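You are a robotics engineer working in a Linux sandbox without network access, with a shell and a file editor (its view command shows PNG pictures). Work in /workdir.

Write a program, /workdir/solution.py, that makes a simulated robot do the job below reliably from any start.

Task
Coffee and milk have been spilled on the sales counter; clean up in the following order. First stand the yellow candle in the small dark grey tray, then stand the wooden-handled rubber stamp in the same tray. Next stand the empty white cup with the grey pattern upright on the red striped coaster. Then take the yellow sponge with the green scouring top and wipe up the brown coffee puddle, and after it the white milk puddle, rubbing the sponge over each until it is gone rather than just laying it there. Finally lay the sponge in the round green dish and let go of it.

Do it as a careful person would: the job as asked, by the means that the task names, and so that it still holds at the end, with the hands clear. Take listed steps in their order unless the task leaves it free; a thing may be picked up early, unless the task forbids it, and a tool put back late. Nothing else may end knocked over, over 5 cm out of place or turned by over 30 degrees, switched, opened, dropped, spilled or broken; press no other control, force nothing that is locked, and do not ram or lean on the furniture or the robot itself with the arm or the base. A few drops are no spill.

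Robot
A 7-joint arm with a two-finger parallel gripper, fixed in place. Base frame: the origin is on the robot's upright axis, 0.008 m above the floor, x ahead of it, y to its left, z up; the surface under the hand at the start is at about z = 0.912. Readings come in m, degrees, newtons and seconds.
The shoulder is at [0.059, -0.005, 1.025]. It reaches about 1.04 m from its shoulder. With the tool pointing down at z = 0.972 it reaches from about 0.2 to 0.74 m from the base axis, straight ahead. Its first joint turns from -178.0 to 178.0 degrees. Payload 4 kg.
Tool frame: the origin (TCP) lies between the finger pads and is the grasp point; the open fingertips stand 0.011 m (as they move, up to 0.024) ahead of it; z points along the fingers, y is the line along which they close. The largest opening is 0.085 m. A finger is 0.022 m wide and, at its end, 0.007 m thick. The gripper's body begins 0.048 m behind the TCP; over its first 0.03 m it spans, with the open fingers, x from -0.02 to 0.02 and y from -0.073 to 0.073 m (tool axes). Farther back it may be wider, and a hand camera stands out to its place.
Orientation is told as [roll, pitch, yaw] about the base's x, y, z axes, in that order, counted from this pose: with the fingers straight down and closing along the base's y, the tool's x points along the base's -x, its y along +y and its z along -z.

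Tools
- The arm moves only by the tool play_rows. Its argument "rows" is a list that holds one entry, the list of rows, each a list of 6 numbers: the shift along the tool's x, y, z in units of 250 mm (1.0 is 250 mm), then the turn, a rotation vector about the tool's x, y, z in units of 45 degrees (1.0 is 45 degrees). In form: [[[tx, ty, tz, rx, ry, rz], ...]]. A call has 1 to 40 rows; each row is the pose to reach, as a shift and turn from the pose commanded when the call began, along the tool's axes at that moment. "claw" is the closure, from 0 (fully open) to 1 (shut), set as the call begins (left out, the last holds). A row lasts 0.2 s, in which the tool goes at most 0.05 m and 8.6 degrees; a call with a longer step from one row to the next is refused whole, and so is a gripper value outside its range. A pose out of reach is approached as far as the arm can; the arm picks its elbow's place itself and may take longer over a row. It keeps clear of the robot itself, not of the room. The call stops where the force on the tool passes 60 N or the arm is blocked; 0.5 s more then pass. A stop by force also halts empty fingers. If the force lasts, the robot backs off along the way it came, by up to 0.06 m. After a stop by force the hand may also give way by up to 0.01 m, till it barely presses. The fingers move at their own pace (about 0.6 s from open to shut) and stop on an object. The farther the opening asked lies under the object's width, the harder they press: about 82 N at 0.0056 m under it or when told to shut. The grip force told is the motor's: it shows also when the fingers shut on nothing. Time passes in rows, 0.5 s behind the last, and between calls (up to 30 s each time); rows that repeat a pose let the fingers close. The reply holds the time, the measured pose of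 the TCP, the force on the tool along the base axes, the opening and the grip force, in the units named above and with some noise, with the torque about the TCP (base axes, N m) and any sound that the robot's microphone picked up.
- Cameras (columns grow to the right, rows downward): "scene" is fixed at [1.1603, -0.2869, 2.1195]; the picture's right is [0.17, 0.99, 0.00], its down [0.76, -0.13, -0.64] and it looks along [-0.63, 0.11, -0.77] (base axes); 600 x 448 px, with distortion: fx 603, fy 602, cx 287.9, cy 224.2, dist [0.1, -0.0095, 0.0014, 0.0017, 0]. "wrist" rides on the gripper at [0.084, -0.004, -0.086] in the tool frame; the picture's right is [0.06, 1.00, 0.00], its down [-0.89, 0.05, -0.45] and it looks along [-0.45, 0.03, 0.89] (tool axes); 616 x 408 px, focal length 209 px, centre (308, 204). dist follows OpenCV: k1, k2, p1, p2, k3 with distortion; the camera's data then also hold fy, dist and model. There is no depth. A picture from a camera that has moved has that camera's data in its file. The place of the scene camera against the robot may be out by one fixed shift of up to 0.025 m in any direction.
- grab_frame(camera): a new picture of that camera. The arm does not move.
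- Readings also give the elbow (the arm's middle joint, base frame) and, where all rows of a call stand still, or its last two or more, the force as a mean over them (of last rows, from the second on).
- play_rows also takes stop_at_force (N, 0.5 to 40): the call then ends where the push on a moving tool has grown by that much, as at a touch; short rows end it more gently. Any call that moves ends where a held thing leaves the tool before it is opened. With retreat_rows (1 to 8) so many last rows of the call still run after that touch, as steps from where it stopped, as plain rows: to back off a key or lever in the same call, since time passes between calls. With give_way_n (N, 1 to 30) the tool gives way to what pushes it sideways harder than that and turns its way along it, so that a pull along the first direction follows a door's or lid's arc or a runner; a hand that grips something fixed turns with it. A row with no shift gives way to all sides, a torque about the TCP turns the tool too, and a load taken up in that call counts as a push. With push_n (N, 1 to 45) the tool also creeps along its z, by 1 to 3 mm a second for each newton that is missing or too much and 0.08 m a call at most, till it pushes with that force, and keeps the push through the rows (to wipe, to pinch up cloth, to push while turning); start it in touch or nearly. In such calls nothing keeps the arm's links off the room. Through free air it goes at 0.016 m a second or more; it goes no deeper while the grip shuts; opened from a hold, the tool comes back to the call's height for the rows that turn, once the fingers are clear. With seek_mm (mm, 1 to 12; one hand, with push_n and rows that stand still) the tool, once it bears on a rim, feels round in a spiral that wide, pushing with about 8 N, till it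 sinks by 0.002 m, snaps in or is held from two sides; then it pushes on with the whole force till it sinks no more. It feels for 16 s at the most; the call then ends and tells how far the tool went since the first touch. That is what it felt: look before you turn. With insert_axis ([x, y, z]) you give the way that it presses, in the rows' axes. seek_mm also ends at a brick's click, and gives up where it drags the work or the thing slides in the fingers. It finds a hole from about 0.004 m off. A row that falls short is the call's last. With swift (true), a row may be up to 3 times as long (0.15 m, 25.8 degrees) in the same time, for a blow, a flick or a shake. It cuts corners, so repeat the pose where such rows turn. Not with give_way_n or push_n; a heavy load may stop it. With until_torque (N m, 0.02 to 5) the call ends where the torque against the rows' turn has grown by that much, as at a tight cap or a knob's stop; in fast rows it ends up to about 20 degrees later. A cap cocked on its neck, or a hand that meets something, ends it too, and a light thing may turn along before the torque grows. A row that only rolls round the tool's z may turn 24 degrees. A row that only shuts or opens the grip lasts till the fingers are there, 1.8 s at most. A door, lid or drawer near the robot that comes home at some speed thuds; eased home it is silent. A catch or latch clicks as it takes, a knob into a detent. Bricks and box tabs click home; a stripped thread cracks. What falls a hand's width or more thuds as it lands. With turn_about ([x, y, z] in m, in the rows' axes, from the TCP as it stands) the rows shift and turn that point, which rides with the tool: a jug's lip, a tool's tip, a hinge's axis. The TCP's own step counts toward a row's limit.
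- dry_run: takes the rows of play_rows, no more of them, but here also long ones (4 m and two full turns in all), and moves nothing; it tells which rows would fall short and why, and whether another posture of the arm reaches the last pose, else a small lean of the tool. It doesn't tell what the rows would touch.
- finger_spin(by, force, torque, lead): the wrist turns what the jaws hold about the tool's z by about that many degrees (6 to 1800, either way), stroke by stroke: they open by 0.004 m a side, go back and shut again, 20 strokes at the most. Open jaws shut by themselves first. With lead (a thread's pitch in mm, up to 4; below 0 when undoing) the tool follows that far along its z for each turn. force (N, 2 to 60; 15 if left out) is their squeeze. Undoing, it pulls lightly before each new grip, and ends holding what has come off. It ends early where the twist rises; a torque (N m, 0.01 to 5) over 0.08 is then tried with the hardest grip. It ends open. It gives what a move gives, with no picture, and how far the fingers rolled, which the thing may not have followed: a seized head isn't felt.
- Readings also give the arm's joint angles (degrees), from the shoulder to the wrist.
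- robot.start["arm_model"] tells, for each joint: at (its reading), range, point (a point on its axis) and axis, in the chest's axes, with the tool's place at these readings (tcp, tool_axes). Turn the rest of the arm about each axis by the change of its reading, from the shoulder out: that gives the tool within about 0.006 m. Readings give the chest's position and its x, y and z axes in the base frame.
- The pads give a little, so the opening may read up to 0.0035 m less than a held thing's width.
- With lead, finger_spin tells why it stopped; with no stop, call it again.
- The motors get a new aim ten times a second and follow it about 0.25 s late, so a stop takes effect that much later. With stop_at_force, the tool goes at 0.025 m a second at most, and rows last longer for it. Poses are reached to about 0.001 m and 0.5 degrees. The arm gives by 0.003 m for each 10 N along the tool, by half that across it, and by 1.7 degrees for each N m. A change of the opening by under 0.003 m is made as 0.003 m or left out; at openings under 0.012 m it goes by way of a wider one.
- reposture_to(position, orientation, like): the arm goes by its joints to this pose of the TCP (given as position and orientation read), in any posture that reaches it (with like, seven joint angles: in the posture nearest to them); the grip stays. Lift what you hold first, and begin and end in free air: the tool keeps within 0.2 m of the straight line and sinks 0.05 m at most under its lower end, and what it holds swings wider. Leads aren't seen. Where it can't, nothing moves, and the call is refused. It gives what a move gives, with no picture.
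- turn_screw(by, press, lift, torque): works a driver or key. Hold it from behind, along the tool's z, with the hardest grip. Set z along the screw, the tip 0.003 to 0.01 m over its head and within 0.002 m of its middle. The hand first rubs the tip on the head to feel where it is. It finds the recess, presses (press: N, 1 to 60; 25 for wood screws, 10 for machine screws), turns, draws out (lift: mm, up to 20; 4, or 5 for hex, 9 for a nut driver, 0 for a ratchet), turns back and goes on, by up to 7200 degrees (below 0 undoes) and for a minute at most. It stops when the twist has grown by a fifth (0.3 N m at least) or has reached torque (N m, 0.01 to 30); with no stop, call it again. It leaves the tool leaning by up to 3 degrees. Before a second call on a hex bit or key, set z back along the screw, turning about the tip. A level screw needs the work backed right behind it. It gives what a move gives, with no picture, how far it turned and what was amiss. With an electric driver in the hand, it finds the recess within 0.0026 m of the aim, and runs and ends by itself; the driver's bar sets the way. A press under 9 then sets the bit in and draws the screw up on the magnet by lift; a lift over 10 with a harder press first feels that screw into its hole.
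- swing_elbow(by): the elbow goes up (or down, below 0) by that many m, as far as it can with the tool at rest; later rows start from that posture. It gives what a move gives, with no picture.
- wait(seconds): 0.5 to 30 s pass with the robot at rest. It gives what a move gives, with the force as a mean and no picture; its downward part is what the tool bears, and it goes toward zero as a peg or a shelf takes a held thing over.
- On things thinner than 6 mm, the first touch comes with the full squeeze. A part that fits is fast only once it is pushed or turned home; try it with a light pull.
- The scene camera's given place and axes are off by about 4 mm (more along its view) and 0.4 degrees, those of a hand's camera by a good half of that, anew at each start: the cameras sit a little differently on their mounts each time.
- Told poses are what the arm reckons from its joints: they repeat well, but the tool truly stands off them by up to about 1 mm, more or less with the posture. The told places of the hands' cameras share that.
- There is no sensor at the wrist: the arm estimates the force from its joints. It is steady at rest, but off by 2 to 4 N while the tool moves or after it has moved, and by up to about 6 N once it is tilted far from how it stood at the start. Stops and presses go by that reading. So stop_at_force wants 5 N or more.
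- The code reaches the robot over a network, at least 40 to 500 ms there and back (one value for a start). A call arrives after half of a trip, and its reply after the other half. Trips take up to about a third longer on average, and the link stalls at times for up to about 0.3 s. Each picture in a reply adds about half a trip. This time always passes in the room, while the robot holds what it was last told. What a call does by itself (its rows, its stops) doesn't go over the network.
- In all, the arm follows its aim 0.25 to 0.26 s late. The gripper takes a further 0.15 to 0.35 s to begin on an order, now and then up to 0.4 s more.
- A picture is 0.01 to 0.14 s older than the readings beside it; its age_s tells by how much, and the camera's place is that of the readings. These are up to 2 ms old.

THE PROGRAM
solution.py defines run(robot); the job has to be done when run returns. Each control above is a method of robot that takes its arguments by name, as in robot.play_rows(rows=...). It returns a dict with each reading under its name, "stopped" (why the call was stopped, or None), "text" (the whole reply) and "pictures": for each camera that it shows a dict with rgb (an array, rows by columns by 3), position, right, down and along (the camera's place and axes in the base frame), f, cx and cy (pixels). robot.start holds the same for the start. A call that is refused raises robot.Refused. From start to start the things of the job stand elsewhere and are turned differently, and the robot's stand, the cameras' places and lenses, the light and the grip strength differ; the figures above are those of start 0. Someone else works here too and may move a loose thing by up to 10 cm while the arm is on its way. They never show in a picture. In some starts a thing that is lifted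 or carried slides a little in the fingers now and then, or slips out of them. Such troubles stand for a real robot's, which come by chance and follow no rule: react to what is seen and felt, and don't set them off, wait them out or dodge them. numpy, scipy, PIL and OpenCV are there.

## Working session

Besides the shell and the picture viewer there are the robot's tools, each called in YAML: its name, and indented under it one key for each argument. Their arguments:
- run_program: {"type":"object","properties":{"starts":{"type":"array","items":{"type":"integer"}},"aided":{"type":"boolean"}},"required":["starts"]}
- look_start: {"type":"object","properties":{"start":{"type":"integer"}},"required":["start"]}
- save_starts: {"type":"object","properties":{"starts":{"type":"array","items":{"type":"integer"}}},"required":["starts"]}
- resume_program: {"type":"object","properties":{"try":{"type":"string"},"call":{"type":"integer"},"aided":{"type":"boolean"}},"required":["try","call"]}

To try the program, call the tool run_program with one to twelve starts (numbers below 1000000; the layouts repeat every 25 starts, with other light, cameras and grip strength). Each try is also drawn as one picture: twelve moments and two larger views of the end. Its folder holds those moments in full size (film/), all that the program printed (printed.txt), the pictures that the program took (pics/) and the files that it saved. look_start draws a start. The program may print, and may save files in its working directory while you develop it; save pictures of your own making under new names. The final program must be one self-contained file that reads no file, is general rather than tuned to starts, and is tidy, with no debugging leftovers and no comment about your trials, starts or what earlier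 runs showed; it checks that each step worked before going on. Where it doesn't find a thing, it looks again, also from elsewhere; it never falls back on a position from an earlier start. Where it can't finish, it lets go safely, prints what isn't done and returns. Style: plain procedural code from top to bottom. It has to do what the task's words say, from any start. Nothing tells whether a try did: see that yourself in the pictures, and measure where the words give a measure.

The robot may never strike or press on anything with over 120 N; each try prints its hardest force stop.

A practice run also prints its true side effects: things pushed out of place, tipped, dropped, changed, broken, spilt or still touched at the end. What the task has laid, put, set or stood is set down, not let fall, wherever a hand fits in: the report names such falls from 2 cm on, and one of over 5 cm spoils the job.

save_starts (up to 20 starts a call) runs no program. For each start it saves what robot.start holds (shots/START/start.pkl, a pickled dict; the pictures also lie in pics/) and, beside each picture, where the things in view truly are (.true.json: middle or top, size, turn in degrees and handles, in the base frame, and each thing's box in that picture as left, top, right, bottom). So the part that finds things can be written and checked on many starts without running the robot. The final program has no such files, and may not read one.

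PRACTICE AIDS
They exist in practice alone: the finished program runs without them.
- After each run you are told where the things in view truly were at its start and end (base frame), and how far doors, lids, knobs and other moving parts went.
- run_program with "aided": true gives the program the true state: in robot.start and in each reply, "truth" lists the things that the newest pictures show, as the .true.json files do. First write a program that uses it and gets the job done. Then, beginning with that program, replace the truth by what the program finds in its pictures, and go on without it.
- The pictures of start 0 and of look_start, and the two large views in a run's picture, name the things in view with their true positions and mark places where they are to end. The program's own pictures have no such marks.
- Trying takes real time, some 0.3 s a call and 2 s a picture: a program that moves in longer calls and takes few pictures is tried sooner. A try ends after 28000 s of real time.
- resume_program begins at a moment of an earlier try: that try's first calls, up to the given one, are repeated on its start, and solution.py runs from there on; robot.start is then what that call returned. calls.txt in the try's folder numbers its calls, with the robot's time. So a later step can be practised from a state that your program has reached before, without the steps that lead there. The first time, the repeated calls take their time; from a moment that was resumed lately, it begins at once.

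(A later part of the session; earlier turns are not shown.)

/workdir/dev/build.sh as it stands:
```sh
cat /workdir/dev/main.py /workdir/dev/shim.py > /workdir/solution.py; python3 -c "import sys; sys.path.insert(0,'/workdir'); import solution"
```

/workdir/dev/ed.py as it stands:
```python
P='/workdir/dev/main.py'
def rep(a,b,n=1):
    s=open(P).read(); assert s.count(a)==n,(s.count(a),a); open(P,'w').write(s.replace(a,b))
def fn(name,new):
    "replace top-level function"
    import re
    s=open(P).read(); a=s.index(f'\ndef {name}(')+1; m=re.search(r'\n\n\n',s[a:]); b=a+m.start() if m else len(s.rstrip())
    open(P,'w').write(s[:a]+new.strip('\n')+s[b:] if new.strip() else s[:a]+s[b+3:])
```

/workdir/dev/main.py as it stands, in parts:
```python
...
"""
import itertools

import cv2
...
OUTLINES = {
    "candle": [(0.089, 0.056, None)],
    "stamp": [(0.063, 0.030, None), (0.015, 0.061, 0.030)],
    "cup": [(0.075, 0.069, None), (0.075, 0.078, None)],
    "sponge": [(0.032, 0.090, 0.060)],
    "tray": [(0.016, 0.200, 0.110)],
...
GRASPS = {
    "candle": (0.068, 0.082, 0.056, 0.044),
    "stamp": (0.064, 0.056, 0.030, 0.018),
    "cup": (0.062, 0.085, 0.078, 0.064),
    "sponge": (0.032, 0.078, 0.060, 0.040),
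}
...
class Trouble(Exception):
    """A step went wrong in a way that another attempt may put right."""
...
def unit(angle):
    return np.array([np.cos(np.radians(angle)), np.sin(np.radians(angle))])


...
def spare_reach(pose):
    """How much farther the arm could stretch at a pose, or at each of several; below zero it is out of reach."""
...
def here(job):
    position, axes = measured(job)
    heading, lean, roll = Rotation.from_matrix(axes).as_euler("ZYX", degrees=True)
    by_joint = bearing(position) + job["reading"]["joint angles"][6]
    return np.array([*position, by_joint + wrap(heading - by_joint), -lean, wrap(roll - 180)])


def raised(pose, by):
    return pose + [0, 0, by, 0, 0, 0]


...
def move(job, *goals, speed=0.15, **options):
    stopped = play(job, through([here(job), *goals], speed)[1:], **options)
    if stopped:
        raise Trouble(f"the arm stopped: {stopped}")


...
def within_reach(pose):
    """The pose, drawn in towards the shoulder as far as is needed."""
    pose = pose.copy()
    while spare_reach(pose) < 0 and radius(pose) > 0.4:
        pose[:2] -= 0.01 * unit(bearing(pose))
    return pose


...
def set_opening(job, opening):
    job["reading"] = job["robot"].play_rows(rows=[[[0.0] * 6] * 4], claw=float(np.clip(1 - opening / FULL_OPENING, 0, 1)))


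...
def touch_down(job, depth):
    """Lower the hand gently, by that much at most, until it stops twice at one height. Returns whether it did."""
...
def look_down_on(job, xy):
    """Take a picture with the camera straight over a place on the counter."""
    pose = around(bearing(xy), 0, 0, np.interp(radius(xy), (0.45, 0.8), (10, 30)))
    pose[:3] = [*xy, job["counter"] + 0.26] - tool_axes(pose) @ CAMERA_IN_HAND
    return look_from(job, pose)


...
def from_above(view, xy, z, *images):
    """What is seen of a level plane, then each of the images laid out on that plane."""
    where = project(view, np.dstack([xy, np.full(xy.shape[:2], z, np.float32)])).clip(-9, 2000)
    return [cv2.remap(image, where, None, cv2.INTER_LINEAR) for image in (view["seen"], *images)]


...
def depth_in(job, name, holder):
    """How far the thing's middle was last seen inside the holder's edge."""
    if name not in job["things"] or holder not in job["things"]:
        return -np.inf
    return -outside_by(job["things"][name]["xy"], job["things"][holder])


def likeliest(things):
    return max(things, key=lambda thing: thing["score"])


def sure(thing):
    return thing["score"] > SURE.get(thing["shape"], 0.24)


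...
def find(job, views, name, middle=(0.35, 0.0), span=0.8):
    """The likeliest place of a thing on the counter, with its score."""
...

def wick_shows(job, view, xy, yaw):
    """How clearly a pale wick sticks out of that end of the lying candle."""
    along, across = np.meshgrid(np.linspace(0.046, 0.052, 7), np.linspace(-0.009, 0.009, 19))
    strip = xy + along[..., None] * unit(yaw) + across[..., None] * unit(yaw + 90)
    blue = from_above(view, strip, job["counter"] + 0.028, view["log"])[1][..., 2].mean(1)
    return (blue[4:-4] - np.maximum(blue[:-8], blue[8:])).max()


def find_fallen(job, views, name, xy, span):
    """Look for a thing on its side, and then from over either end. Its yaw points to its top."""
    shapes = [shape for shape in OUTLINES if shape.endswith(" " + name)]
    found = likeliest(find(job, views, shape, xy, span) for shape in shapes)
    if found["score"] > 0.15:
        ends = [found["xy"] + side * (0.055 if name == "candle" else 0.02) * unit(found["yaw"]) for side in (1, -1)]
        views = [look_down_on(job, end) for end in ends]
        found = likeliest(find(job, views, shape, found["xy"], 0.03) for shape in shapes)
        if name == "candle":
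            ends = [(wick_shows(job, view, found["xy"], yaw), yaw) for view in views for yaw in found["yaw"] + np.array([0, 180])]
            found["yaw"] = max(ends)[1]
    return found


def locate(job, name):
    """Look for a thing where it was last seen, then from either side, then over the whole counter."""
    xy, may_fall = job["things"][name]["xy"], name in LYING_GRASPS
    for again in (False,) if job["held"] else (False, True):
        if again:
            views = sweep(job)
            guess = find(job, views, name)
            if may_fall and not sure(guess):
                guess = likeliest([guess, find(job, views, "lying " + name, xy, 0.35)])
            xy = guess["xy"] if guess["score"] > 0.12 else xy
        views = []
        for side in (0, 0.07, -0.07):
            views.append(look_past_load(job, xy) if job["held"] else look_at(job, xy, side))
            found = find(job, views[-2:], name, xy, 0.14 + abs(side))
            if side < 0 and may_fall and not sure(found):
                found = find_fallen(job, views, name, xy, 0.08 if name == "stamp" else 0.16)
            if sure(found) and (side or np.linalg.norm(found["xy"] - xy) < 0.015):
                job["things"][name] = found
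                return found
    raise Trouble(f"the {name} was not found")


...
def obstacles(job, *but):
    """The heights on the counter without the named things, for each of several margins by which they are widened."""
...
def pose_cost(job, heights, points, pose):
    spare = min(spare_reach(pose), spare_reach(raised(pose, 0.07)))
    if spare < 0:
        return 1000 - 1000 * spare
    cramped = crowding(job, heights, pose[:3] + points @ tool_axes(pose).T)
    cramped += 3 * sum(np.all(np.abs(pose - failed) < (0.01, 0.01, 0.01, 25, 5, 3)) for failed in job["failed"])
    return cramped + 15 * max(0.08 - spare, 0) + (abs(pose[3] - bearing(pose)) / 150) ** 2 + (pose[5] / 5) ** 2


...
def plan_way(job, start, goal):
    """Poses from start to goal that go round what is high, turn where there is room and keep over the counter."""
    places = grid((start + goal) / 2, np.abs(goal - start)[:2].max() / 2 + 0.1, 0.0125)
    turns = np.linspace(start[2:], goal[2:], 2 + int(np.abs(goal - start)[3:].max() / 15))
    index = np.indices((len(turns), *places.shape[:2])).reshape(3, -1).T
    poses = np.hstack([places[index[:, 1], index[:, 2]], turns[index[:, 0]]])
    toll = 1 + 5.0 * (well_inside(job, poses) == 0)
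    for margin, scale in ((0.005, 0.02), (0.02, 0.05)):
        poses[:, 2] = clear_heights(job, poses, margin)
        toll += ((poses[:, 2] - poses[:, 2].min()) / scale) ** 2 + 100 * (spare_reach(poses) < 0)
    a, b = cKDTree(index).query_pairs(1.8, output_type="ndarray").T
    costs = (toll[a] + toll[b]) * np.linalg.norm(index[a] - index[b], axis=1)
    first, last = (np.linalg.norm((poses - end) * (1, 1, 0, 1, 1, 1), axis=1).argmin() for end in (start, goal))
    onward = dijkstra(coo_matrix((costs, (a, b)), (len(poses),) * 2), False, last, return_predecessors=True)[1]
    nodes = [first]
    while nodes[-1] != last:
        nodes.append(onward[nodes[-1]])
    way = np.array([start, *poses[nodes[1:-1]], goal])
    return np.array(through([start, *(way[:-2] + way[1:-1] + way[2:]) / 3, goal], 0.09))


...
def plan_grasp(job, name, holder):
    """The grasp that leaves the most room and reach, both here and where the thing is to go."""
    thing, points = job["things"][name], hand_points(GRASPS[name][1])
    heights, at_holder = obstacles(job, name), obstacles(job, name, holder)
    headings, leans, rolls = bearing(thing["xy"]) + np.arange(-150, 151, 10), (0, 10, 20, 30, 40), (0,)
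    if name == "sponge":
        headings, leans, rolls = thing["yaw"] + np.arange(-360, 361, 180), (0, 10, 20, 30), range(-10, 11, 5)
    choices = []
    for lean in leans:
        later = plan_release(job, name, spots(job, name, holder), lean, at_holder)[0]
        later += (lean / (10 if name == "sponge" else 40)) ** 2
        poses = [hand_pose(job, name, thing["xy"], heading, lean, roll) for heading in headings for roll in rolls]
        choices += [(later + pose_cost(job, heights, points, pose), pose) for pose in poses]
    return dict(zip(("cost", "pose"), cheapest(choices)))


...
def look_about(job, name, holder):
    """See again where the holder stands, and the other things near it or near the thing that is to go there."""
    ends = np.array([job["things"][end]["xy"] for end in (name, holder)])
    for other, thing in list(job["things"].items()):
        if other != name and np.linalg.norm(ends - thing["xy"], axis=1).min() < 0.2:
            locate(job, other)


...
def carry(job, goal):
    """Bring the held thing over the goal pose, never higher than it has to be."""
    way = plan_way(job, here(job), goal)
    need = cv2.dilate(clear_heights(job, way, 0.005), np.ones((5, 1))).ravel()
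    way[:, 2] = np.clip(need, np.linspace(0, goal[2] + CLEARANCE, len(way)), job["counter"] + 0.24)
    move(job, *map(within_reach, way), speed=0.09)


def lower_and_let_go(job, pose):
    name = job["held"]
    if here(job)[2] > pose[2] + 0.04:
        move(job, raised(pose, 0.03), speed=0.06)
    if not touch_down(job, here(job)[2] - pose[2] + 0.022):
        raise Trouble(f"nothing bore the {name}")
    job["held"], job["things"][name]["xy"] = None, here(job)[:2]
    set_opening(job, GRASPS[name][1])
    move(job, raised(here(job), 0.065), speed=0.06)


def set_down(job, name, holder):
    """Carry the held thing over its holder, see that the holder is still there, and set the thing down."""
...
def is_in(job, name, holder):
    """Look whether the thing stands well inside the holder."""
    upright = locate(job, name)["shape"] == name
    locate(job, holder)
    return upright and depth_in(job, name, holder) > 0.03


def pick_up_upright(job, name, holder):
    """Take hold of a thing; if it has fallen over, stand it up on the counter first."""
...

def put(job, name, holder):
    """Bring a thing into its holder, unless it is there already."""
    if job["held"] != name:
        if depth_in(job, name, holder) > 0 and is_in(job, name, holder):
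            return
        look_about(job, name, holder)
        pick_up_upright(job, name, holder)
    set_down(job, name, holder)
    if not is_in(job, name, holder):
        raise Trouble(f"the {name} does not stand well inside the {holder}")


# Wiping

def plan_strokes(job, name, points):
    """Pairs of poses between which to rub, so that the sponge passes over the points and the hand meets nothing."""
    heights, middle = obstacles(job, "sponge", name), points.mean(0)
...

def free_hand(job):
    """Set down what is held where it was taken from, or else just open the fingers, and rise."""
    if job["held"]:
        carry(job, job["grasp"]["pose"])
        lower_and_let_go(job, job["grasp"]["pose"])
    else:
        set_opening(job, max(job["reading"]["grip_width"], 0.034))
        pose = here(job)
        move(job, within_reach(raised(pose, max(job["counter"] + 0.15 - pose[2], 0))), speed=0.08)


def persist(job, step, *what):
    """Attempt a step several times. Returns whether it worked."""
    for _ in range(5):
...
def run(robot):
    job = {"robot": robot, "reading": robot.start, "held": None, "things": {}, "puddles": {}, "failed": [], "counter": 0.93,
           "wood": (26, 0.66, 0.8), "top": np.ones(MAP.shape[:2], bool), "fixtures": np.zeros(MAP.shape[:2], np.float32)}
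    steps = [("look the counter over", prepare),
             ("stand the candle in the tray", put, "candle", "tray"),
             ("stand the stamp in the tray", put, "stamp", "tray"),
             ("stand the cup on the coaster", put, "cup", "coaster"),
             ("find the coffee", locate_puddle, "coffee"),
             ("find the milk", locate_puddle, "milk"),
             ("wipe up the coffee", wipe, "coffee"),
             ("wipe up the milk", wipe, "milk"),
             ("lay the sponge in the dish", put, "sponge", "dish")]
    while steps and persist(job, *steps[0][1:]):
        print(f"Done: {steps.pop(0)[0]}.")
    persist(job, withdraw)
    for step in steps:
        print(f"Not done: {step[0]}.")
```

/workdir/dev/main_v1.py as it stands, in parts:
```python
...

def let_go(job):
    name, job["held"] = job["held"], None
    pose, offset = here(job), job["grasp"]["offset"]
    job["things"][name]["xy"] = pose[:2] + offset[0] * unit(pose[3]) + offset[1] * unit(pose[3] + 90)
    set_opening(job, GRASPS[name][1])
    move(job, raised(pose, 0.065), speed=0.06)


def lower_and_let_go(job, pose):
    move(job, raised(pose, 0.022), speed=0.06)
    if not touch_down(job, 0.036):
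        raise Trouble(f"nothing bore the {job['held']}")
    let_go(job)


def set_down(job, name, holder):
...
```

View /workdir/dev/a.png

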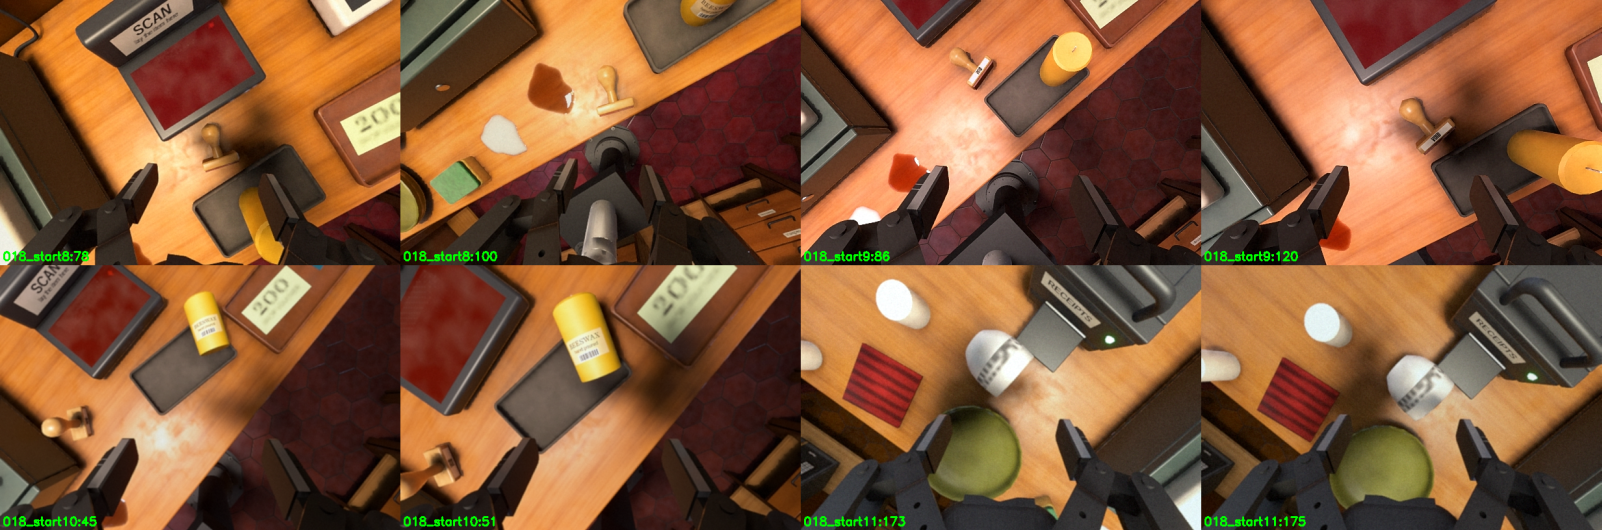

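```bash
cd /workdir/dev && python3 - <<'E'
from ed import *
rep('import itertools\n','import contextlib\nimport itertools\n')
rep('+ 100 * (spare_reach(poses) < 0)','+ 10000 * (spare_reach(poses) < 0)')
fn('find_fallen','''
def find_fallen(job, views, name, xy):
    """Look for a thing on its side, and then again from straight above. Its yaw points to its top."""
    shapes = [shape for shape in OUTLINES if shape.endswith(" " + name)]
    found = likeliest(find(job, views, shape, xy, 0.14) for shape in shapes)
    if found["score"] > 0.13:
        views = [look_down_on(job, found["xy"])]
        found = likeliest(find(job, views, shape, found["xy"], 0.025) for shape in shapes)
    if name == "candle" and sure(found):
        found["yaw"] = max(found["yaw"] + np.array([0, 180]), key=lambda yaw: wick_shows(job, found["xy"], yaw))
    return found
''')
fn('wick_shows','''
def wick_shows(job, xy, yaw):
    """Look how clearly a pale wick sticks out of that end of the lying candle."""
    view = look_down_on(job, xy + 0.06 * unit(yaw))
    along, across = np.meshgrid(np.linspace(0.046, 0.052, 7), np.linspace(-0.009, 0.009, 19))
    strip = xy + along[..., None] * unit(yaw) + across[..., None] * unit(yaw + 90)
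    blue = from_above(view, strip, job["counter"] + 0.028, view["log"])[1][..., 2].mean(1)
    return (blue[4:-4] - np.maximum(blue[:-8], blue[8:])).max()
''')
rep('find_fallen(job, views, name, xy, 0.08 if name == "stamp" else 0.16)','find_fallen(job, views, name, xy)')
rep('''    cramped += 3 * sum(np.all''','''    cramped += (3 + cramped) * sum(np.all''')
fn('put','''
def put(job, name, holder):
    """Bring a thing into its holder."""
    if job["held"] != name:
        look_about(job, name, holder)
        pick_up_upright(job, name, holder)
    set_down(job, name, holder)
    if not is_in(job, name, holder):
        raise Trouble(f"the {name} does not stand well inside the {holder}")


def confirm(job, name, holder):
    """See that a thing is still in its holder, and put it back if not."""
    if not is_in(job, name, holder):
        put(job, name, holder)
''')
fn('lower_and_let_go','''
def let_go(job):
    name, job["held"] = job["held"], None
    job["things"][name]["xy"] = here(job)[:2]
    set_opening(job, GRASPS[name][1])
    move(job, raised(here(job), 0.065), speed=0.06)


def lower_and_let_go(job, pose):
    if here(job)[2] > pose[2] + 0.04:
        move(job, raised(pose, 0.03), speed=0.06)
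    if not touch_down(job, here(job)[2] - pose[2] + 0.022):
        raise Trouble(f"nothing bore the {job['held']}")
    let_go(job)
''')
fn('free_hand','''
def free_hand(job):
    """Set down what is held, where it was taken from if the arm gets there; then open the fingers and rise."""
    if job["held"]:
        with contextlib.suppress(Trouble):
            carry(job, job["grasp"]["pose"])
    if job["held"]:
        touch_down(job, here(job)[2] - job["counter"])
        let_go(job)
    set_opening(job, max(job["reading"]["grip_width"], 0.034))
    pose = here(job)
    move(job, within_reach(raised(pose, max(job["counter"] + 0.15 - pose[2], 0))), speed=0.08)
''')
rep('''             ("lay the sponge in the dish", put, "sponge", "dish")]''','''             ("lay the sponge in the dish", put, "sponge", "dish"),
             ("check the cup again", confirm, "cup", "coaster"),
             ("check the candle again", confirm, "candle", "tray"),
             ("check the stamp again", confirm, "stamp", "tray")]''')
rep('''    heights, at_holder = obstacles(job, name), obstacles(job, name, holder)
''','''    at_holder = obstacles(job, name, holder)
    heights = at_holder if depth_in(job, name, holder) > -0.02 else obstacles(job, name)
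''')
E
sed -n '/^39 /,/^43 /p' ../runs/015_start7/trace.txt | cut -c1-150
```

```text
39 play {claw=0.482} t111.8 [0.199,-0.387,0.989] [0,20,90] F[-1.0,0.2,1.9] w0.0561 g53.7  
   plan_release candle tray -> (0.048,[0.125, -0.658, 0.995, -84.346, 20.0, 0.0])
40 play {} t113.9 [0.198,-0.392,1.089] [0,20,90] F[-0.6,1.8,1.1] w0.044 g0.0 stopped in row 7: the held thing left the tool; the commanded pose is  
PRINT Trouble: the candle slipped out of the fingers.
41 play {claw=0.482} t115.5 [0.198,-0.392,1.089] [0,20,90] F[-0.8,1.6,1.0] w0.044 g0.0  
42 play {} t116.6 [0.198,-0.392,1.089] [0,20,90] F[-0.8,1.6,1.1] w0.044 g0.0  
43 play {} t118.7 [0.143,-0.5,1.136] [0,29,100] F[1.2,0.3,-0.3] w0.044 g0.1  
```

```bash
cd /workdir/dev && sh build.sh && cp main.py main_v3.py
```

```text
(no output)
```

run_program:
  starts: [32,33,34,35,36,37,38,40,44,45,47,49]

```text
start 32: the program ran to its end; ended at 496 s after 180 calls; force stops 0; side effects: none; picture: runs/019_start32/film.png
truly, at the start (base frame, m): beeswax candle middle [0.199, -0.389, 0.965], turned 89.0 degrees; jewellery tray middle [0.164, -0.631, 0.928], turned -142.0 degrees; rubber stamp middle [0.16, -0.462, 0.959], turned 165.0 degrees; white dye cup middle [0.648, -0.137, 0.958], turned 129.0 degrees; felted coaster middle [0.69, 0.224, 0.923], turned 37.0 degrees; sponge middle [0.461, -0.13, 0.937]; glazed dish middle [0.623, 0.031, 0.935], turned 139.0 degrees; cash register open key middle [0.508, -0.376, 1.044], slid to -0.0 (shut 0.0, open 0.006); cash register zero key middle [0.568, -0.283, 1.044], slid to -0.0 (shut 0.0, open 0.006); cash register cash key middle [0.466, -0.426, 1.044], slid to -0.0 (shut 0.0, open 0.006); cash register three key middle [0.572,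 -0.338, 1.044], slid to -0.0 (shut 0.0, open 0.006); cash register two key middle [0.597, -0.307, 1.044], slid to -0.0 (shut 0.0, open 0.006); cash register void key middle [0.547, -0.408, 1.044], slid to -0.0 (shut 0.0, open 0.006); cash register one key middle [0.623, -0.277, 1.044], slid to -0.0 (shut 0.0, open 0.006); cash register six key middle [0.601, -0.362, 1.044], slid to -0.0 (shut 0.0, open 0.006); cash register card key middle [0.505, -0.458, 1.044], slid to -0.0 (shut 0.0, open 0.006)
truly, at the end (base frame, m): beeswax candle middle [0.121, -0.661, 0.97], turned 94.0 degrees; jewellery tray middle [0.164, -0.631, 0.928], turned -142.0 degrees; rubber stamp middle [0.195, -0.605, 0.964], turned 151.0 degrees; white dye cup middle [0.691, 0.222, 0.964], turned 101.0 degrees; felted coaster middle [0.69, 0.224, 0.923], turned 37.0 degrees; sponge middle [0.62, 0.028, 0.941]; glazed dish middle [0.623, 0.031, 0.935], turned 139.0 degrees; cash register cash key middle [0.466, -0.426, 1.044], slid to -0.0 (shut 0.0, open 0.006); cash register open key middle [0.508, -0.376, 1.044], slid to -0.0 (shut 0.0, open 0.006); cash register card key middle [0.505, -0.458, 1.044], slid to -0.0 (shut 0.0, open 0.006)
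truly, parts that move: cash register open key slides from 0 (shut) to 6 (open) mm: -0 at the start, -0 to -0 on the way, -0 at the end; cash register zero key slides from 0 (shut) to 6 (open) mm: -0 at the start, -0 to -0 on the way, -0 at the end; cash register cash key slides from 0 (shut) to 6 (open) mm: -0 at the start, -0 to -0 on the way, -0 at the end; cash register three key slides from 0 (shut) to 6 (open) mm: -0 at the start, -0 to -0 on the way, -0 at the end; cash register two key slides from 0 (shut) to 6 (open) mm: -0 at the start, -0 to -0 on the way, -0 at the end; cash register void key slides from 0 (shut) to 6 (open) mm: -0 at the start, -0 to -0 on the way, -0 at the end; cash register one key slides from 0 (shut) to 6 (open) mm: -0 at the start, -0 to -0 on the way, -0 at the end; cash register six key slides from 0 (shut) to 6 (open) mm: -0 at the start, -0 to -0 on the way, -0 at the end
Done: look the counter over.
Done: stand the candle in the tray.
Done: stand the stamp in the tray.
Done: stand the cup on the coaster.
Done: find the coffee.
Done: find the milk.
Done: wipe up the coffee.
Done: wipe up the milk.
Done: lay the sponge in the dish.
Done: check the cup again.
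Done: check the candle again.
Done: check the stamp again.

start 33: the program ran to its end; ended at 471 s after 190 calls; force stops 0; side effects: none; picture: runs/019_start33/film.png
truly, at the start (base frame, m): beeswax candle middle [0.439, -0.263, 0.959], turned -97.0 degrees; jewellery tray middle [0.404, -0.444, 0.922], turned 86.0 degrees; rubber stamp middle [0.574, -0.302, 0.953], turned 41.0 degrees; white dye cup middle [0.593, 0.174, 0.952], turned 163.0 degrees; felted coaster middle [0.501, 0.47, 0.917], turned -110.0 degrees; sponge middle [0.42, 0.1, 0.93]; glazed dish middle [0.495, 0.29, 0.929], turned 164.0 degrees; cash register cash key middle [0.615, -0.169, 1.037], slid to -0.0 (shut 0.0, open 0.006); cash register open key middle [0.622, -0.105, 1.037], slid to -0.0 (shut 0.0, open 0.006); cash register card key middle [0.664, -0.175, 1.037], slid to -0.0 (shut 0.0, open 0.006); cash register zero key middle [0.621, 0.006, 1.037], slid to -0.0 (shut 0.0, open 0.006); cash register void key middle [0.672, -0.11, 1.037], slid to -0.0 (shut 0.0, open 0.006); cash register three key middle [0.654, -0.038, 1.037], slid to -0.0 (shut 0.0, open 0.006); cash register two key middle [0.659, 0.002, 1.037], slid to -0.0 (shut 0.0, open 0.006); cash register six key middle [0.692, -0.042, 1.037], slid to -0.0 (shut 0.0, open 0.006); cash drawer middle [0.669, -0.07, 0.949], slid to 0.0 (shut 0.0, open 0.2)
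truly, at the end (base frame, m): beeswax candle middle [0.398, -0.495, 0.964], turned -127.0 degrees; jewellery tray middle [0.404, -0.444, 0.922], turned 86.0 degrees; rubber stamp middle [0.407, -0.398, 0.958], turned 57.0 degrees; white dye cup middle [0.502, 0.469, 0.958], turned -88.0 degrees; felted coaster middle [0.501, 0.47, 0.917], turned -110.0 degrees; sponge middle [0.493, 0.289, 0.934]; glazed dish middle [0.495, 0.29, 0.929], turned 164.0 degrees; cash register cash key middle [0.615, -0.169, 1.037], slid to -0.0 (shut 0.0, open 0.006); cash register open key middle [0.622, -0.105, 1.037], slid to -0.0 (shut 0.0, open 0.006); cash register card key middle [0.664, -0.175, 1.037], slid to -0.0 (shut 0.0, open 0.006)
truly, parts that move: cash register cash key slides from 0 (shut) to 6 (open) mm: -0 at the start, -0 to -0 on the way, -0 at the end; cash register open key slides from 0 (shut) to 6 (open) mm: -0 at the start, -0 to -0 on the way, -0 at the end; cash register card key slides from 0 (shut) to 6 (open) mm: -0 at the start, -0 to -0 on the way, -0 at the end; cash register zero key slides from 0 (shut) to 6 (open) mm: -0 at the start, -0 to -0 on the way, -0 at the end; cash register void key slides from 0 (shut) to 6 (open) mm: -0 at the start, -0 to -0 on the way, -0 at the end; cash register three key slides from 0 (shut) to 6 (open) mm: -0 at the start, -0 to -0 on the way, -0 at the end; cash register two key slides from 0 (shut) to 6 (open) mm: -0 at the start, -0 to -0 on the way, -0 at the end; cash register six key slides from 0 (shut) to 6 (open) mm: -0 at the start, -0 to -0 on the way, -0 at the end
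Done: look the counter over.
Done: stand the candle in the tray.
Done: stand the stamp in the tray.
Done: stand the cup on the coaster.
Done: find the coffee.
Done: find the milk.
Done: wipe up the coffee.
Done: wipe up the milk.
Done: lay the sponge in the dish.
Done: check the cup again.
Done: check the candle again.
Done: check the stamp again.

start 34: the program ran to its end; ended at 515 s after 218 calls; force stops 0; side effects: none; picture: runs/019_start34/film.png
truly, at the start (base frame, m): beeswax candle middle [0.458, -0.195, 0.964], turned 60.0 degrees; jewellery tray middle [0.37, -0.403, 0.927], turned -91.0 degrees; rubber stamp middle [0.65, -0.228, 0.958], turned -51.0 degrees; white dye cup middle [0.544, 0.25, 0.957], turned 178.0 degrees; felted coaster middle [0.426, 0.551, 0.922], turned 120.0 degrees; sponge middle [0.349, 0.176, 0.936]; glazed dish middle [0.421, 0.376, 0.934], turned 165.0 degrees; cash register cash key middle [0.584, -0.082, 1.043], slid to -0.0 (shut 0.0, open 0.006); cash register open key middle [0.587, -0.017, 1.043], slid to -0.0 (shut 0.0, open 0.006); cash register card key middle [0.634, -0.083, 1.043], slid to -0.0 (shut 0.0, open 0.006)
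truly, at the end (base frame, m): beeswax candle middle [0.368, -0.445, 0.969], turned -10.0 degrees; jewellery tray middle [0.37, -0.403, 0.927], turned -91.0 degrees; rubber stamp middle [0.37, -0.366, 0.963], turned -35.0 degrees; white dye cup middle [0.427, 0.551, 0.963], turned -58.0 degrees; felted coaster middle [0.426, 0.551, 0.922], turned 120.0 degrees; sponge middle [0.422, 0.375, 0.94]; glazed dish middle [0.421, 0.376, 0.934], turned 165.0 degrees; cash register cash key middle [0.584, -0.082, 1.043], slid to -0.0 (shut 0.0, open 0.006); cash register open key middle [0.587, -0.017, 1.043], slid to -0.0 (shut 0.0, open 0.006); cash register card key middle [0.634, -0.083, 1.043], slid to -0.0 (shut 0.0, open 0.006)
truly, parts that move: cash register cash key slides from 0 (shut) to 6 (open) mm: -0 at the start, -0 to -0 on the way, -0 at the end; cash register open key slides from 0 (shut) to 6 (open) mm: -0 at the start, -0 to -0 on the way, -0 at the end; cash register card key slides from 0 (shut) to 6 (open) mm: -0 at the start, -0 to -0 on the way, -0 at the end; cash register void key slides from 0 (shut) to 6 (open) mm: -0 at the start, -0 to -0 on the way, -0 at the end; cash register three key slides from 0 (shut) to 6 (open) mm: -0 at the start, -0 to -0 on the way, -0 at the end; cash register zero key slides from 0 (shut) to 6 (open) mm: -0 at the start, -0 to -0 on the way, -0 at the end; cash register add key slides from 0 (shut) to 6 (open) mm: -0 at the start, -0 to -0 on the way, -0 at the end; cash register two key slides from 0 (shut) to 6 (open) mm: -0 at the start, -0 to -0 on the way, -0 at the end
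Done: look the counter over.
Done: stand the candle in the tray.
Done: stand the stamp in the tray.
Done: stand the cup on the coaster.
Done: find the coffee.
Done: find the milk.
Done: wipe up the coffee.
Done: wipe up the milk.
Done: lay the sponge in the dish.
Done: check the cup again.
Done: check the candle again.
Done: check the stamp again.

start 35: the program ran to its end; ended at 520 s after 231 calls; force stops 0; side effects: none; picture: runs/019_start35/film.png
truly, at the start (base frame, m): beeswax candle middle [0.318, -0.391, 0.961], turned 167.0 degrees; jewellery tray middle [0.45, -0.443, 0.923], turned -103.0 degrees; rubber stamp middle [0.541, -0.229, 0.955], turned -37.0 degrees; white dye cup middle [0.526, 0.242, 0.953], turned -169.0 degrees; felted coaster middle [0.403, 0.529, 0.919], turned -6.0 degrees; sponge middle [0.37, 0.147, 0.932]; glazed dish middle [0.398, 0.362, 0.931], turned 168.0 degrees; cash register zero key middle [0.558, 0.071, 1.039], slid to -0.0 (shut 0.0, open 0.006); cash register two key middle [0.596, 0.07, 1.039], slid to -0.0 (shut 0.0, open 0.006); cash register one key middle [0.597, 0.11, 1.039], slid to -0.0 (shut 0.0, open 0.006); cash register three key middle [0.595, 0.03, 1.039], slid to -0.0 (shut 0.0, open 0.006); cash register open key middle [0.57, -0.039, 1.039], slid to -0.0 (shut 0.0, open 0.006); cash register five key middle [0.634, 0.069, 1.039], slid to -0.0 (shut 0.0, open 0.006); cash register four key middle [0.635, 0.109, 1.039], slid to -0.0 (shut 0.0, open 0.006); cash register six key middle [0.633, 0.029, 1.039], slid to -0.0 (shut 0.0, open 0.006); cash register void key middle [0.62, -0.04, 1.039], slid to -0.0 (shut 0.0, open 0.006)
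truly, at the end (base frame, m): beeswax candle middle [0.436, -0.485, 0.966], turned 171.0 degrees; jewellery tray middle [0.45, -0.443, 0.923], turned -103.0 degrees; rubber stamp middle [0.457, -0.402, 0.96], turned -26.0 degrees; white dye cup middle [0.401, 0.52, 0.959], turned 170.0 degrees; felted coaster middle [0.403, 0.529, 0.919], turned -6.0 degrees; sponge middle [0.398, 0.36, 0.936]; glazed dish middle [0.398, 0.362, 0.931], turned 168.0 degrees; cash register cash key middle [0.568, -0.104, 1.039], slid to -0.0 (shut 0.0, open 0.006); cash register open key middle [0.57, -0.039, 1.039], slid to -0.0 (shut 0.0, open 0.006); cash register card key middle [0.618, -0.105, 1.039], slid to -0.0 (shut 0.0, open 0.006); cash register void key middle [0.62, -0.04, 1.039], slid to -0.0 (shut 0.0, open 0.006); cash register three key middle [0.595, 0.03, 1.039], slid to -0.0 (shut 0.0, open 0.006); cash register zero key middle [0.558, 0.071, 1.039], slid to -0.0 (shut 0.0, open 0.006)
truly, parts that move: cash register zero key slides from 0 (shut) to 6 (open) mm: -0 at the start, -0 to -0 on the way, -0 at the end; cash register two key slides from 0 (shut) to 6 (open) mm: -0 at the start, -0 to -0 on the way, -0 at the end; cash register one key slides from 0 (shut) to 6 (open) mm: -0 at the start, -0 to -0 on the way, -0 at the end; cash register three key slides from 0 (shut) to 6 (open) mm: -0 at the start, -0 to -0 on the way, -0 at the end; cash register open key slides from 0 (shut) to 6 (open) mm: -0 at the start, -0 to -0 on the way, -0 at the end; cash register five key slides from 0 (shut) to 6 (open) mm: -0 at the start, -0 to -0 on the way, -0 at the end; cash register four key slides from 0 (shut) to 6 (open) mm: -0 at the start, -0 to -0 on the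 way, -0 at the end; cash register six key slides from 0 (shut) to 6 (open) mm: -0 at the start, -0 to -0 on the way, -0 at the end
Done: look the counter over.
Done: stand the candle in the tray.
Done: stand the stamp in the tray.
Done: stand the cup on the coaster.
Done: find the coffee.
Done: find the milk.
Done: wipe up the coffee.
Done: wipe up the milk.
Trouble: the dish does not stay where it was seen.
Done: lay the sponge in the dish.
Done: check the cup again.
Done: check the candle again.
Done: check the stamp again.

start 36: the program ran to its end; ended at 265 s after 119 calls; force stops 0; side effects: counter sponge was laid on the spill, not wiped over it; picture: runs/019_start36/film.png
truly, at the start (base frame, m): beeswax candle middle [0.289, -0.42, 0.962], turned 36.0 degrees; jewellery tray middle [0.415, -0.512, 0.925], turned -86.0 degrees; rubber stamp middle [0.412, -0.332, 0.956], turned 28.0 degrees; white dye cup middle [0.532, 0.166, 0.955], turned 169.0 degrees; felted coaster middle [0.432, 0.48, 0.92], turned -88.0 degrees; sponge middle [0.36, 0.113, 0.933]; glazed dish middle [0.431, 0.291, 0.932], turned -178.0 degrees; cash register cash key middle [0.55, -0.173, 1.041], slid to -0.0 (shut 0.0, open 0.006); cash register open key middle [0.558, -0.108, 1.041], slid to -0.0 (shut 0.0, open 0.006); cash register card key middle [0.6, -0.179, 1.041], slid to -0.0 (shut 0.0, open 0.006); cash register void key middle [0.608, -0.114, 1.041], slid to -0.0 (shut 0.0, open 0.006); cash register three key middle [0.591, -0.042, 1.041], slid to -0.0 (shut 0.0, open 0.006); cash register zero key middle [0.558, 0.003, 1.041], slid to -0.0 (shut 0.0, open 0.006); cash register add key middle [0.658, -0.121, 1.041], slid to -0.0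 (shut 0.0, open 0.006); cash register six key middle [0.628, -0.046, 1.041], slid to -0.0 (shut 0.0, open 0.006); cash register two key middle [0.596, -0.002, 1.041], slid to -0.0 (shut 0.0, open 0.006)
truly, at the end (base frame, m): beeswax candle middle [0.418, -0.562, 0.967], turned 40.0 degrees; jewellery tray middle [0.415, -0.512, 0.925], turned -86.0 degrees; rubber stamp middle [0.41, -0.468, 0.961], turned 4.0 degrees; white dye cup middle [0.43, 0.479, 0.961], turned 137.0 degrees; felted coaster middle [0.432, 0.48, 0.92], turned -88.0 degrees; sponge middle [0.36, 0.113, 0.933]; glazed dish middle [0.431, 0.291, 0.932], turned -178.0 degrees; cash register cash key middle [0.55, -0.173, 1.041], slid to -0.0 (shut 0.0, open 0.006); cash register open key middle [0.558, -0.108, 1.041], slid to -0.0 (shut 0.0, open 0.006); cash register card key middle [0.6, -0.179, 1.041], slid to -0.0 (shut 0.0, open 0.006); cash register void key middle [0.608, -0.114, 1.041], slid to -0.0 (shut 0.0, open 0.006); cash register three key middle [0.591, -0.042, 1.041], slid to -0.0 (shut 0.0, open 0.006); cash register zero key middle [0.558, 0.003, 1.041], slid to -0.0 (shut 0.0, open 0.006); cash register add key middle [0.658, -0.121, 1.041], slid to -0.0 (shut 0.0, open 0.006); cash register six key middle [0.628, -0.046, 1.041], slid to -0.0 (shut 0.0, open 0.006); cash register two key middle [0.596, -0.002, 1.041], slid to -0.0 (shut 0.0, open 0.006)
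truly, parts that move: cash register cash key slides from 0 (shut) to 6 (open) mm: -0 at the start, -0 to -0 on the way, -0 at the end; cash register open key slides from 0 (shut) to 6 (open) mm: -0 at the start, -0 to -0 on the way, -0 at the end; cash register card key slides from 0 (shut) to 6 (open) mm: -0 at the start, -0 to -0 on the way, -0 at the end; cash register void key slides from 0 (shut) to 6 (open) mm: -0 at the start, -0 to -0 on the way, -0 at the end; cash register three key slides from 0 (shut) to 6 (open) mm: -0 at the start, -0 to -0 on the way, -0 at the end; cash register zero key slides from 0 (shut) to 6 (open) mm: -0 at the start, -0 to -0 on the way, -0 at the end; cash register add key slides from 0 (shut) to 6 (open) mm: -0 at the start, -0 to -0 on the way, -0 at the end; cash register six key slides from 0 (shut) to 6 (open) mm: -0 at the start, -0 to -0 on the way, -0 at the end
Done: look the counter over.
Done: stand the candle in the tray.
Done: stand the stamp in the tray.
Done: stand the cup on the coaster.
Trouble: it found no way there; nothing moved.
Trouble: it found no way there; nothing moved.
Trouble: it found no way there; nothing moved.
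Trouble: it found no way there; nothing moved.
Trouble: it found no way there; nothing moved.
Not done: find the coffee.
Not done: find the milk.
Not done: wipe up the coffee.
Not done: wipe up the milk.
Not done: lay the sponge in the dish.
Not done: check the cup again.
Not done: check the candle again.
Not done: check the stamp again.

start 37: the program ran to its end; ended at 528 s after 184 calls; force stops 0; side effects: none; picture: runs/019_start37/film.png
truly, at the start (base frame, m): beeswax candle middle [0.431, -0.267, 0.963], turned -25.0 degrees; jewellery tray middle [0.368, -0.396, 0.926], turned 7.0 degrees; rubber stamp middle [0.656, -0.194, 0.957], turned 34.0 degrees; white dye cup middle [0.548, 0.302, 0.955], turned -176.0 degrees; felted coaster middle [0.375, 0.598, 0.921], turned 13.0 degrees; sponge middle [0.362, 0.251, 0.934]; glazed dish middle [0.418, 0.411, 0.933], turned 170.0 degrees; cash register zero key middle [0.577, 0.128, 1.041], slid to -0.0 (shut 0.0, open 0.006); cash register open key middle [0.588, 0.017, 1.041], slid to -0.0 (shut 0.0, open 0.006); cash register three key middle [0.614, 0.087, 1.041], slid to -0.0 (shut 0.0, open 0.006); cash register two key middle [0.615, 0.127, 1.041], slid to -0.0 (shut 0.0, open 0.006); cash register cash key middle [0.586, -0.048, 1.041], slid to -0.0 (shut 0.0, open 0.006); cash register one key middle [0.616, 0.167, 1.041], slid to -0.0 (shut 0.0, open 0.006); cash register void key middle [0.638, 0.016, 1.041], slid to -0.0 (shut 0.0, open 0.006); cash register six key middle [0.652, 0.085, 1.041], slid to -0.0 (shut 0.0, open 0.006); cash register five key middle [0.653, 0.125, 1.041], slid to -0.0 (shut 0.0, open 0.006)
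truly, at the end (base frame, m): beeswax candle middle [0.318, -0.406, 0.968], turned -41.0 degrees; jewellery tray middle [0.368, -0.396, 0.926], turned 7.0 degrees; rubber stamp middle [0.413, -0.39, 0.962], turned -26.0 degrees; white dye cup middle [0.375, 0.596, 0.961], turned 165.0 degrees; felted coaster middle [0.375, 0.599, 0.921], turned 13.0 degrees; sponge middle [0.418, 0.408, 0.938]; glazed dish middle [0.418, 0.411, 0.933], turned 170.0 degrees; cash register cash key middle [0.586, -0.048, 1.041], slid to -0.0 (shut 0.0, open 0.006); gift voucher middle [0.4, -0.593, 0.923], turned -96.0 degrees
truly, parts that move: cash register zero key slides from 0 (shut) to 6 (open) mm: -0 at the start, -0 to -0 on the way, -0 at the end; cash register open key slides from 0 (shut) to 6 (open) mm: -0 at the start, -0 to -0 on the way, -0 at the end; cash register three key slides from 0 (shut) to 6 (open) mm: -0 at the start, -0 to -0 on the way, -0 at the end; cash register two key slides from 0 (shut) to 6 (open) mm: -0 at the start, -0 to -0 on the way, -0 at the end; cash register cash key slides from 0 (shut) to 6 (open) mm: -0 at the start, -0 to -0 on the way, -0 at the end; cash register one key slides from 0 (shut) to 6 (open) mm: -0 at the start, -0 to -0 on the way, -0 at the end; cash register void key slides from 0 (shut) to 6 (open) mm: -0 at the start, -0 to -0 on the way, -0 at the end; cash register six key slides from 0 (shut) to 6 (open) mm: -0 at the start, -0 to -0 on the way, -0 at the end
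Done: look the counter over.
Done: stand the candle in the tray.
Done: stand the stamp in the tray.
Done: stand the cup on the coaster.
Done: find the coffee.
Done: find the milk.
Done: wipe up the coffee.
Done: wipe up the milk.
Done: lay the sponge in the dish.
Done: check the cup again.
Done: check the candle again.
Done: check the stamp again.

start 38: the program ran to its end; ended at 711 s after 232 calls; force stops 0; side effects: show tray was pushed out of place; scanner was pushed out of place; picture: runs/019_start38/film.png
truly, at the start (base frame, m): beeswax candle middle [0.374, -0.258, 0.955], turned -58.0 degrees; jewellery tray middle [0.492, -0.495, 0.919], turned -96.0 degrees; rubber stamp middle [0.378, -0.418, 0.949], turned 120.0 degrees; white dye cup middle [0.584, 0.172, 0.948], turned 159.0 degrees; felted coaster middle [0.509, 0.483, 0.913], turned 180.0 degrees; sponge middle [0.429, 0.11, 0.926]; glazed dish middle [0.476, 0.306, 0.925], turned 173.0 degrees; cash register zero key middle [0.613, 0.014, 1.034], slid to -0.0 (shut 0.0, open 0.006); cash register open key middle [0.615, -0.097, 1.034], slid to -0.0 (shut 0.0, open 0.006); cash register three key middle [0.646, -0.029, 1.034], slid to -0.0 (shut 0.0, open 0.006); cash register two key middle [0.651, 0.01, 1.034], slid to -0.0 (shut 0.0, open 0.006); cash register cash key middle [0.608, -0.161, 1.034], slid to -0.0 (shut 0.0, open 0.006); cash register one key middle [0.655, 0.05, 1.034], slid to -0.0 (shut 0.0, open 0.006); cash register void key middle [0.665, -0.102, 1.034], slid to -0.0 (shut 0.0, open 0.006); cash register six key middle [0.684, -0.033, 1.034], slid to -0.0 (shut 0.0, open 0.006); cash register five key middle [0.688, 0.006, 1.034], slid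 to -0.0 (shut 0.0, open 0.006)
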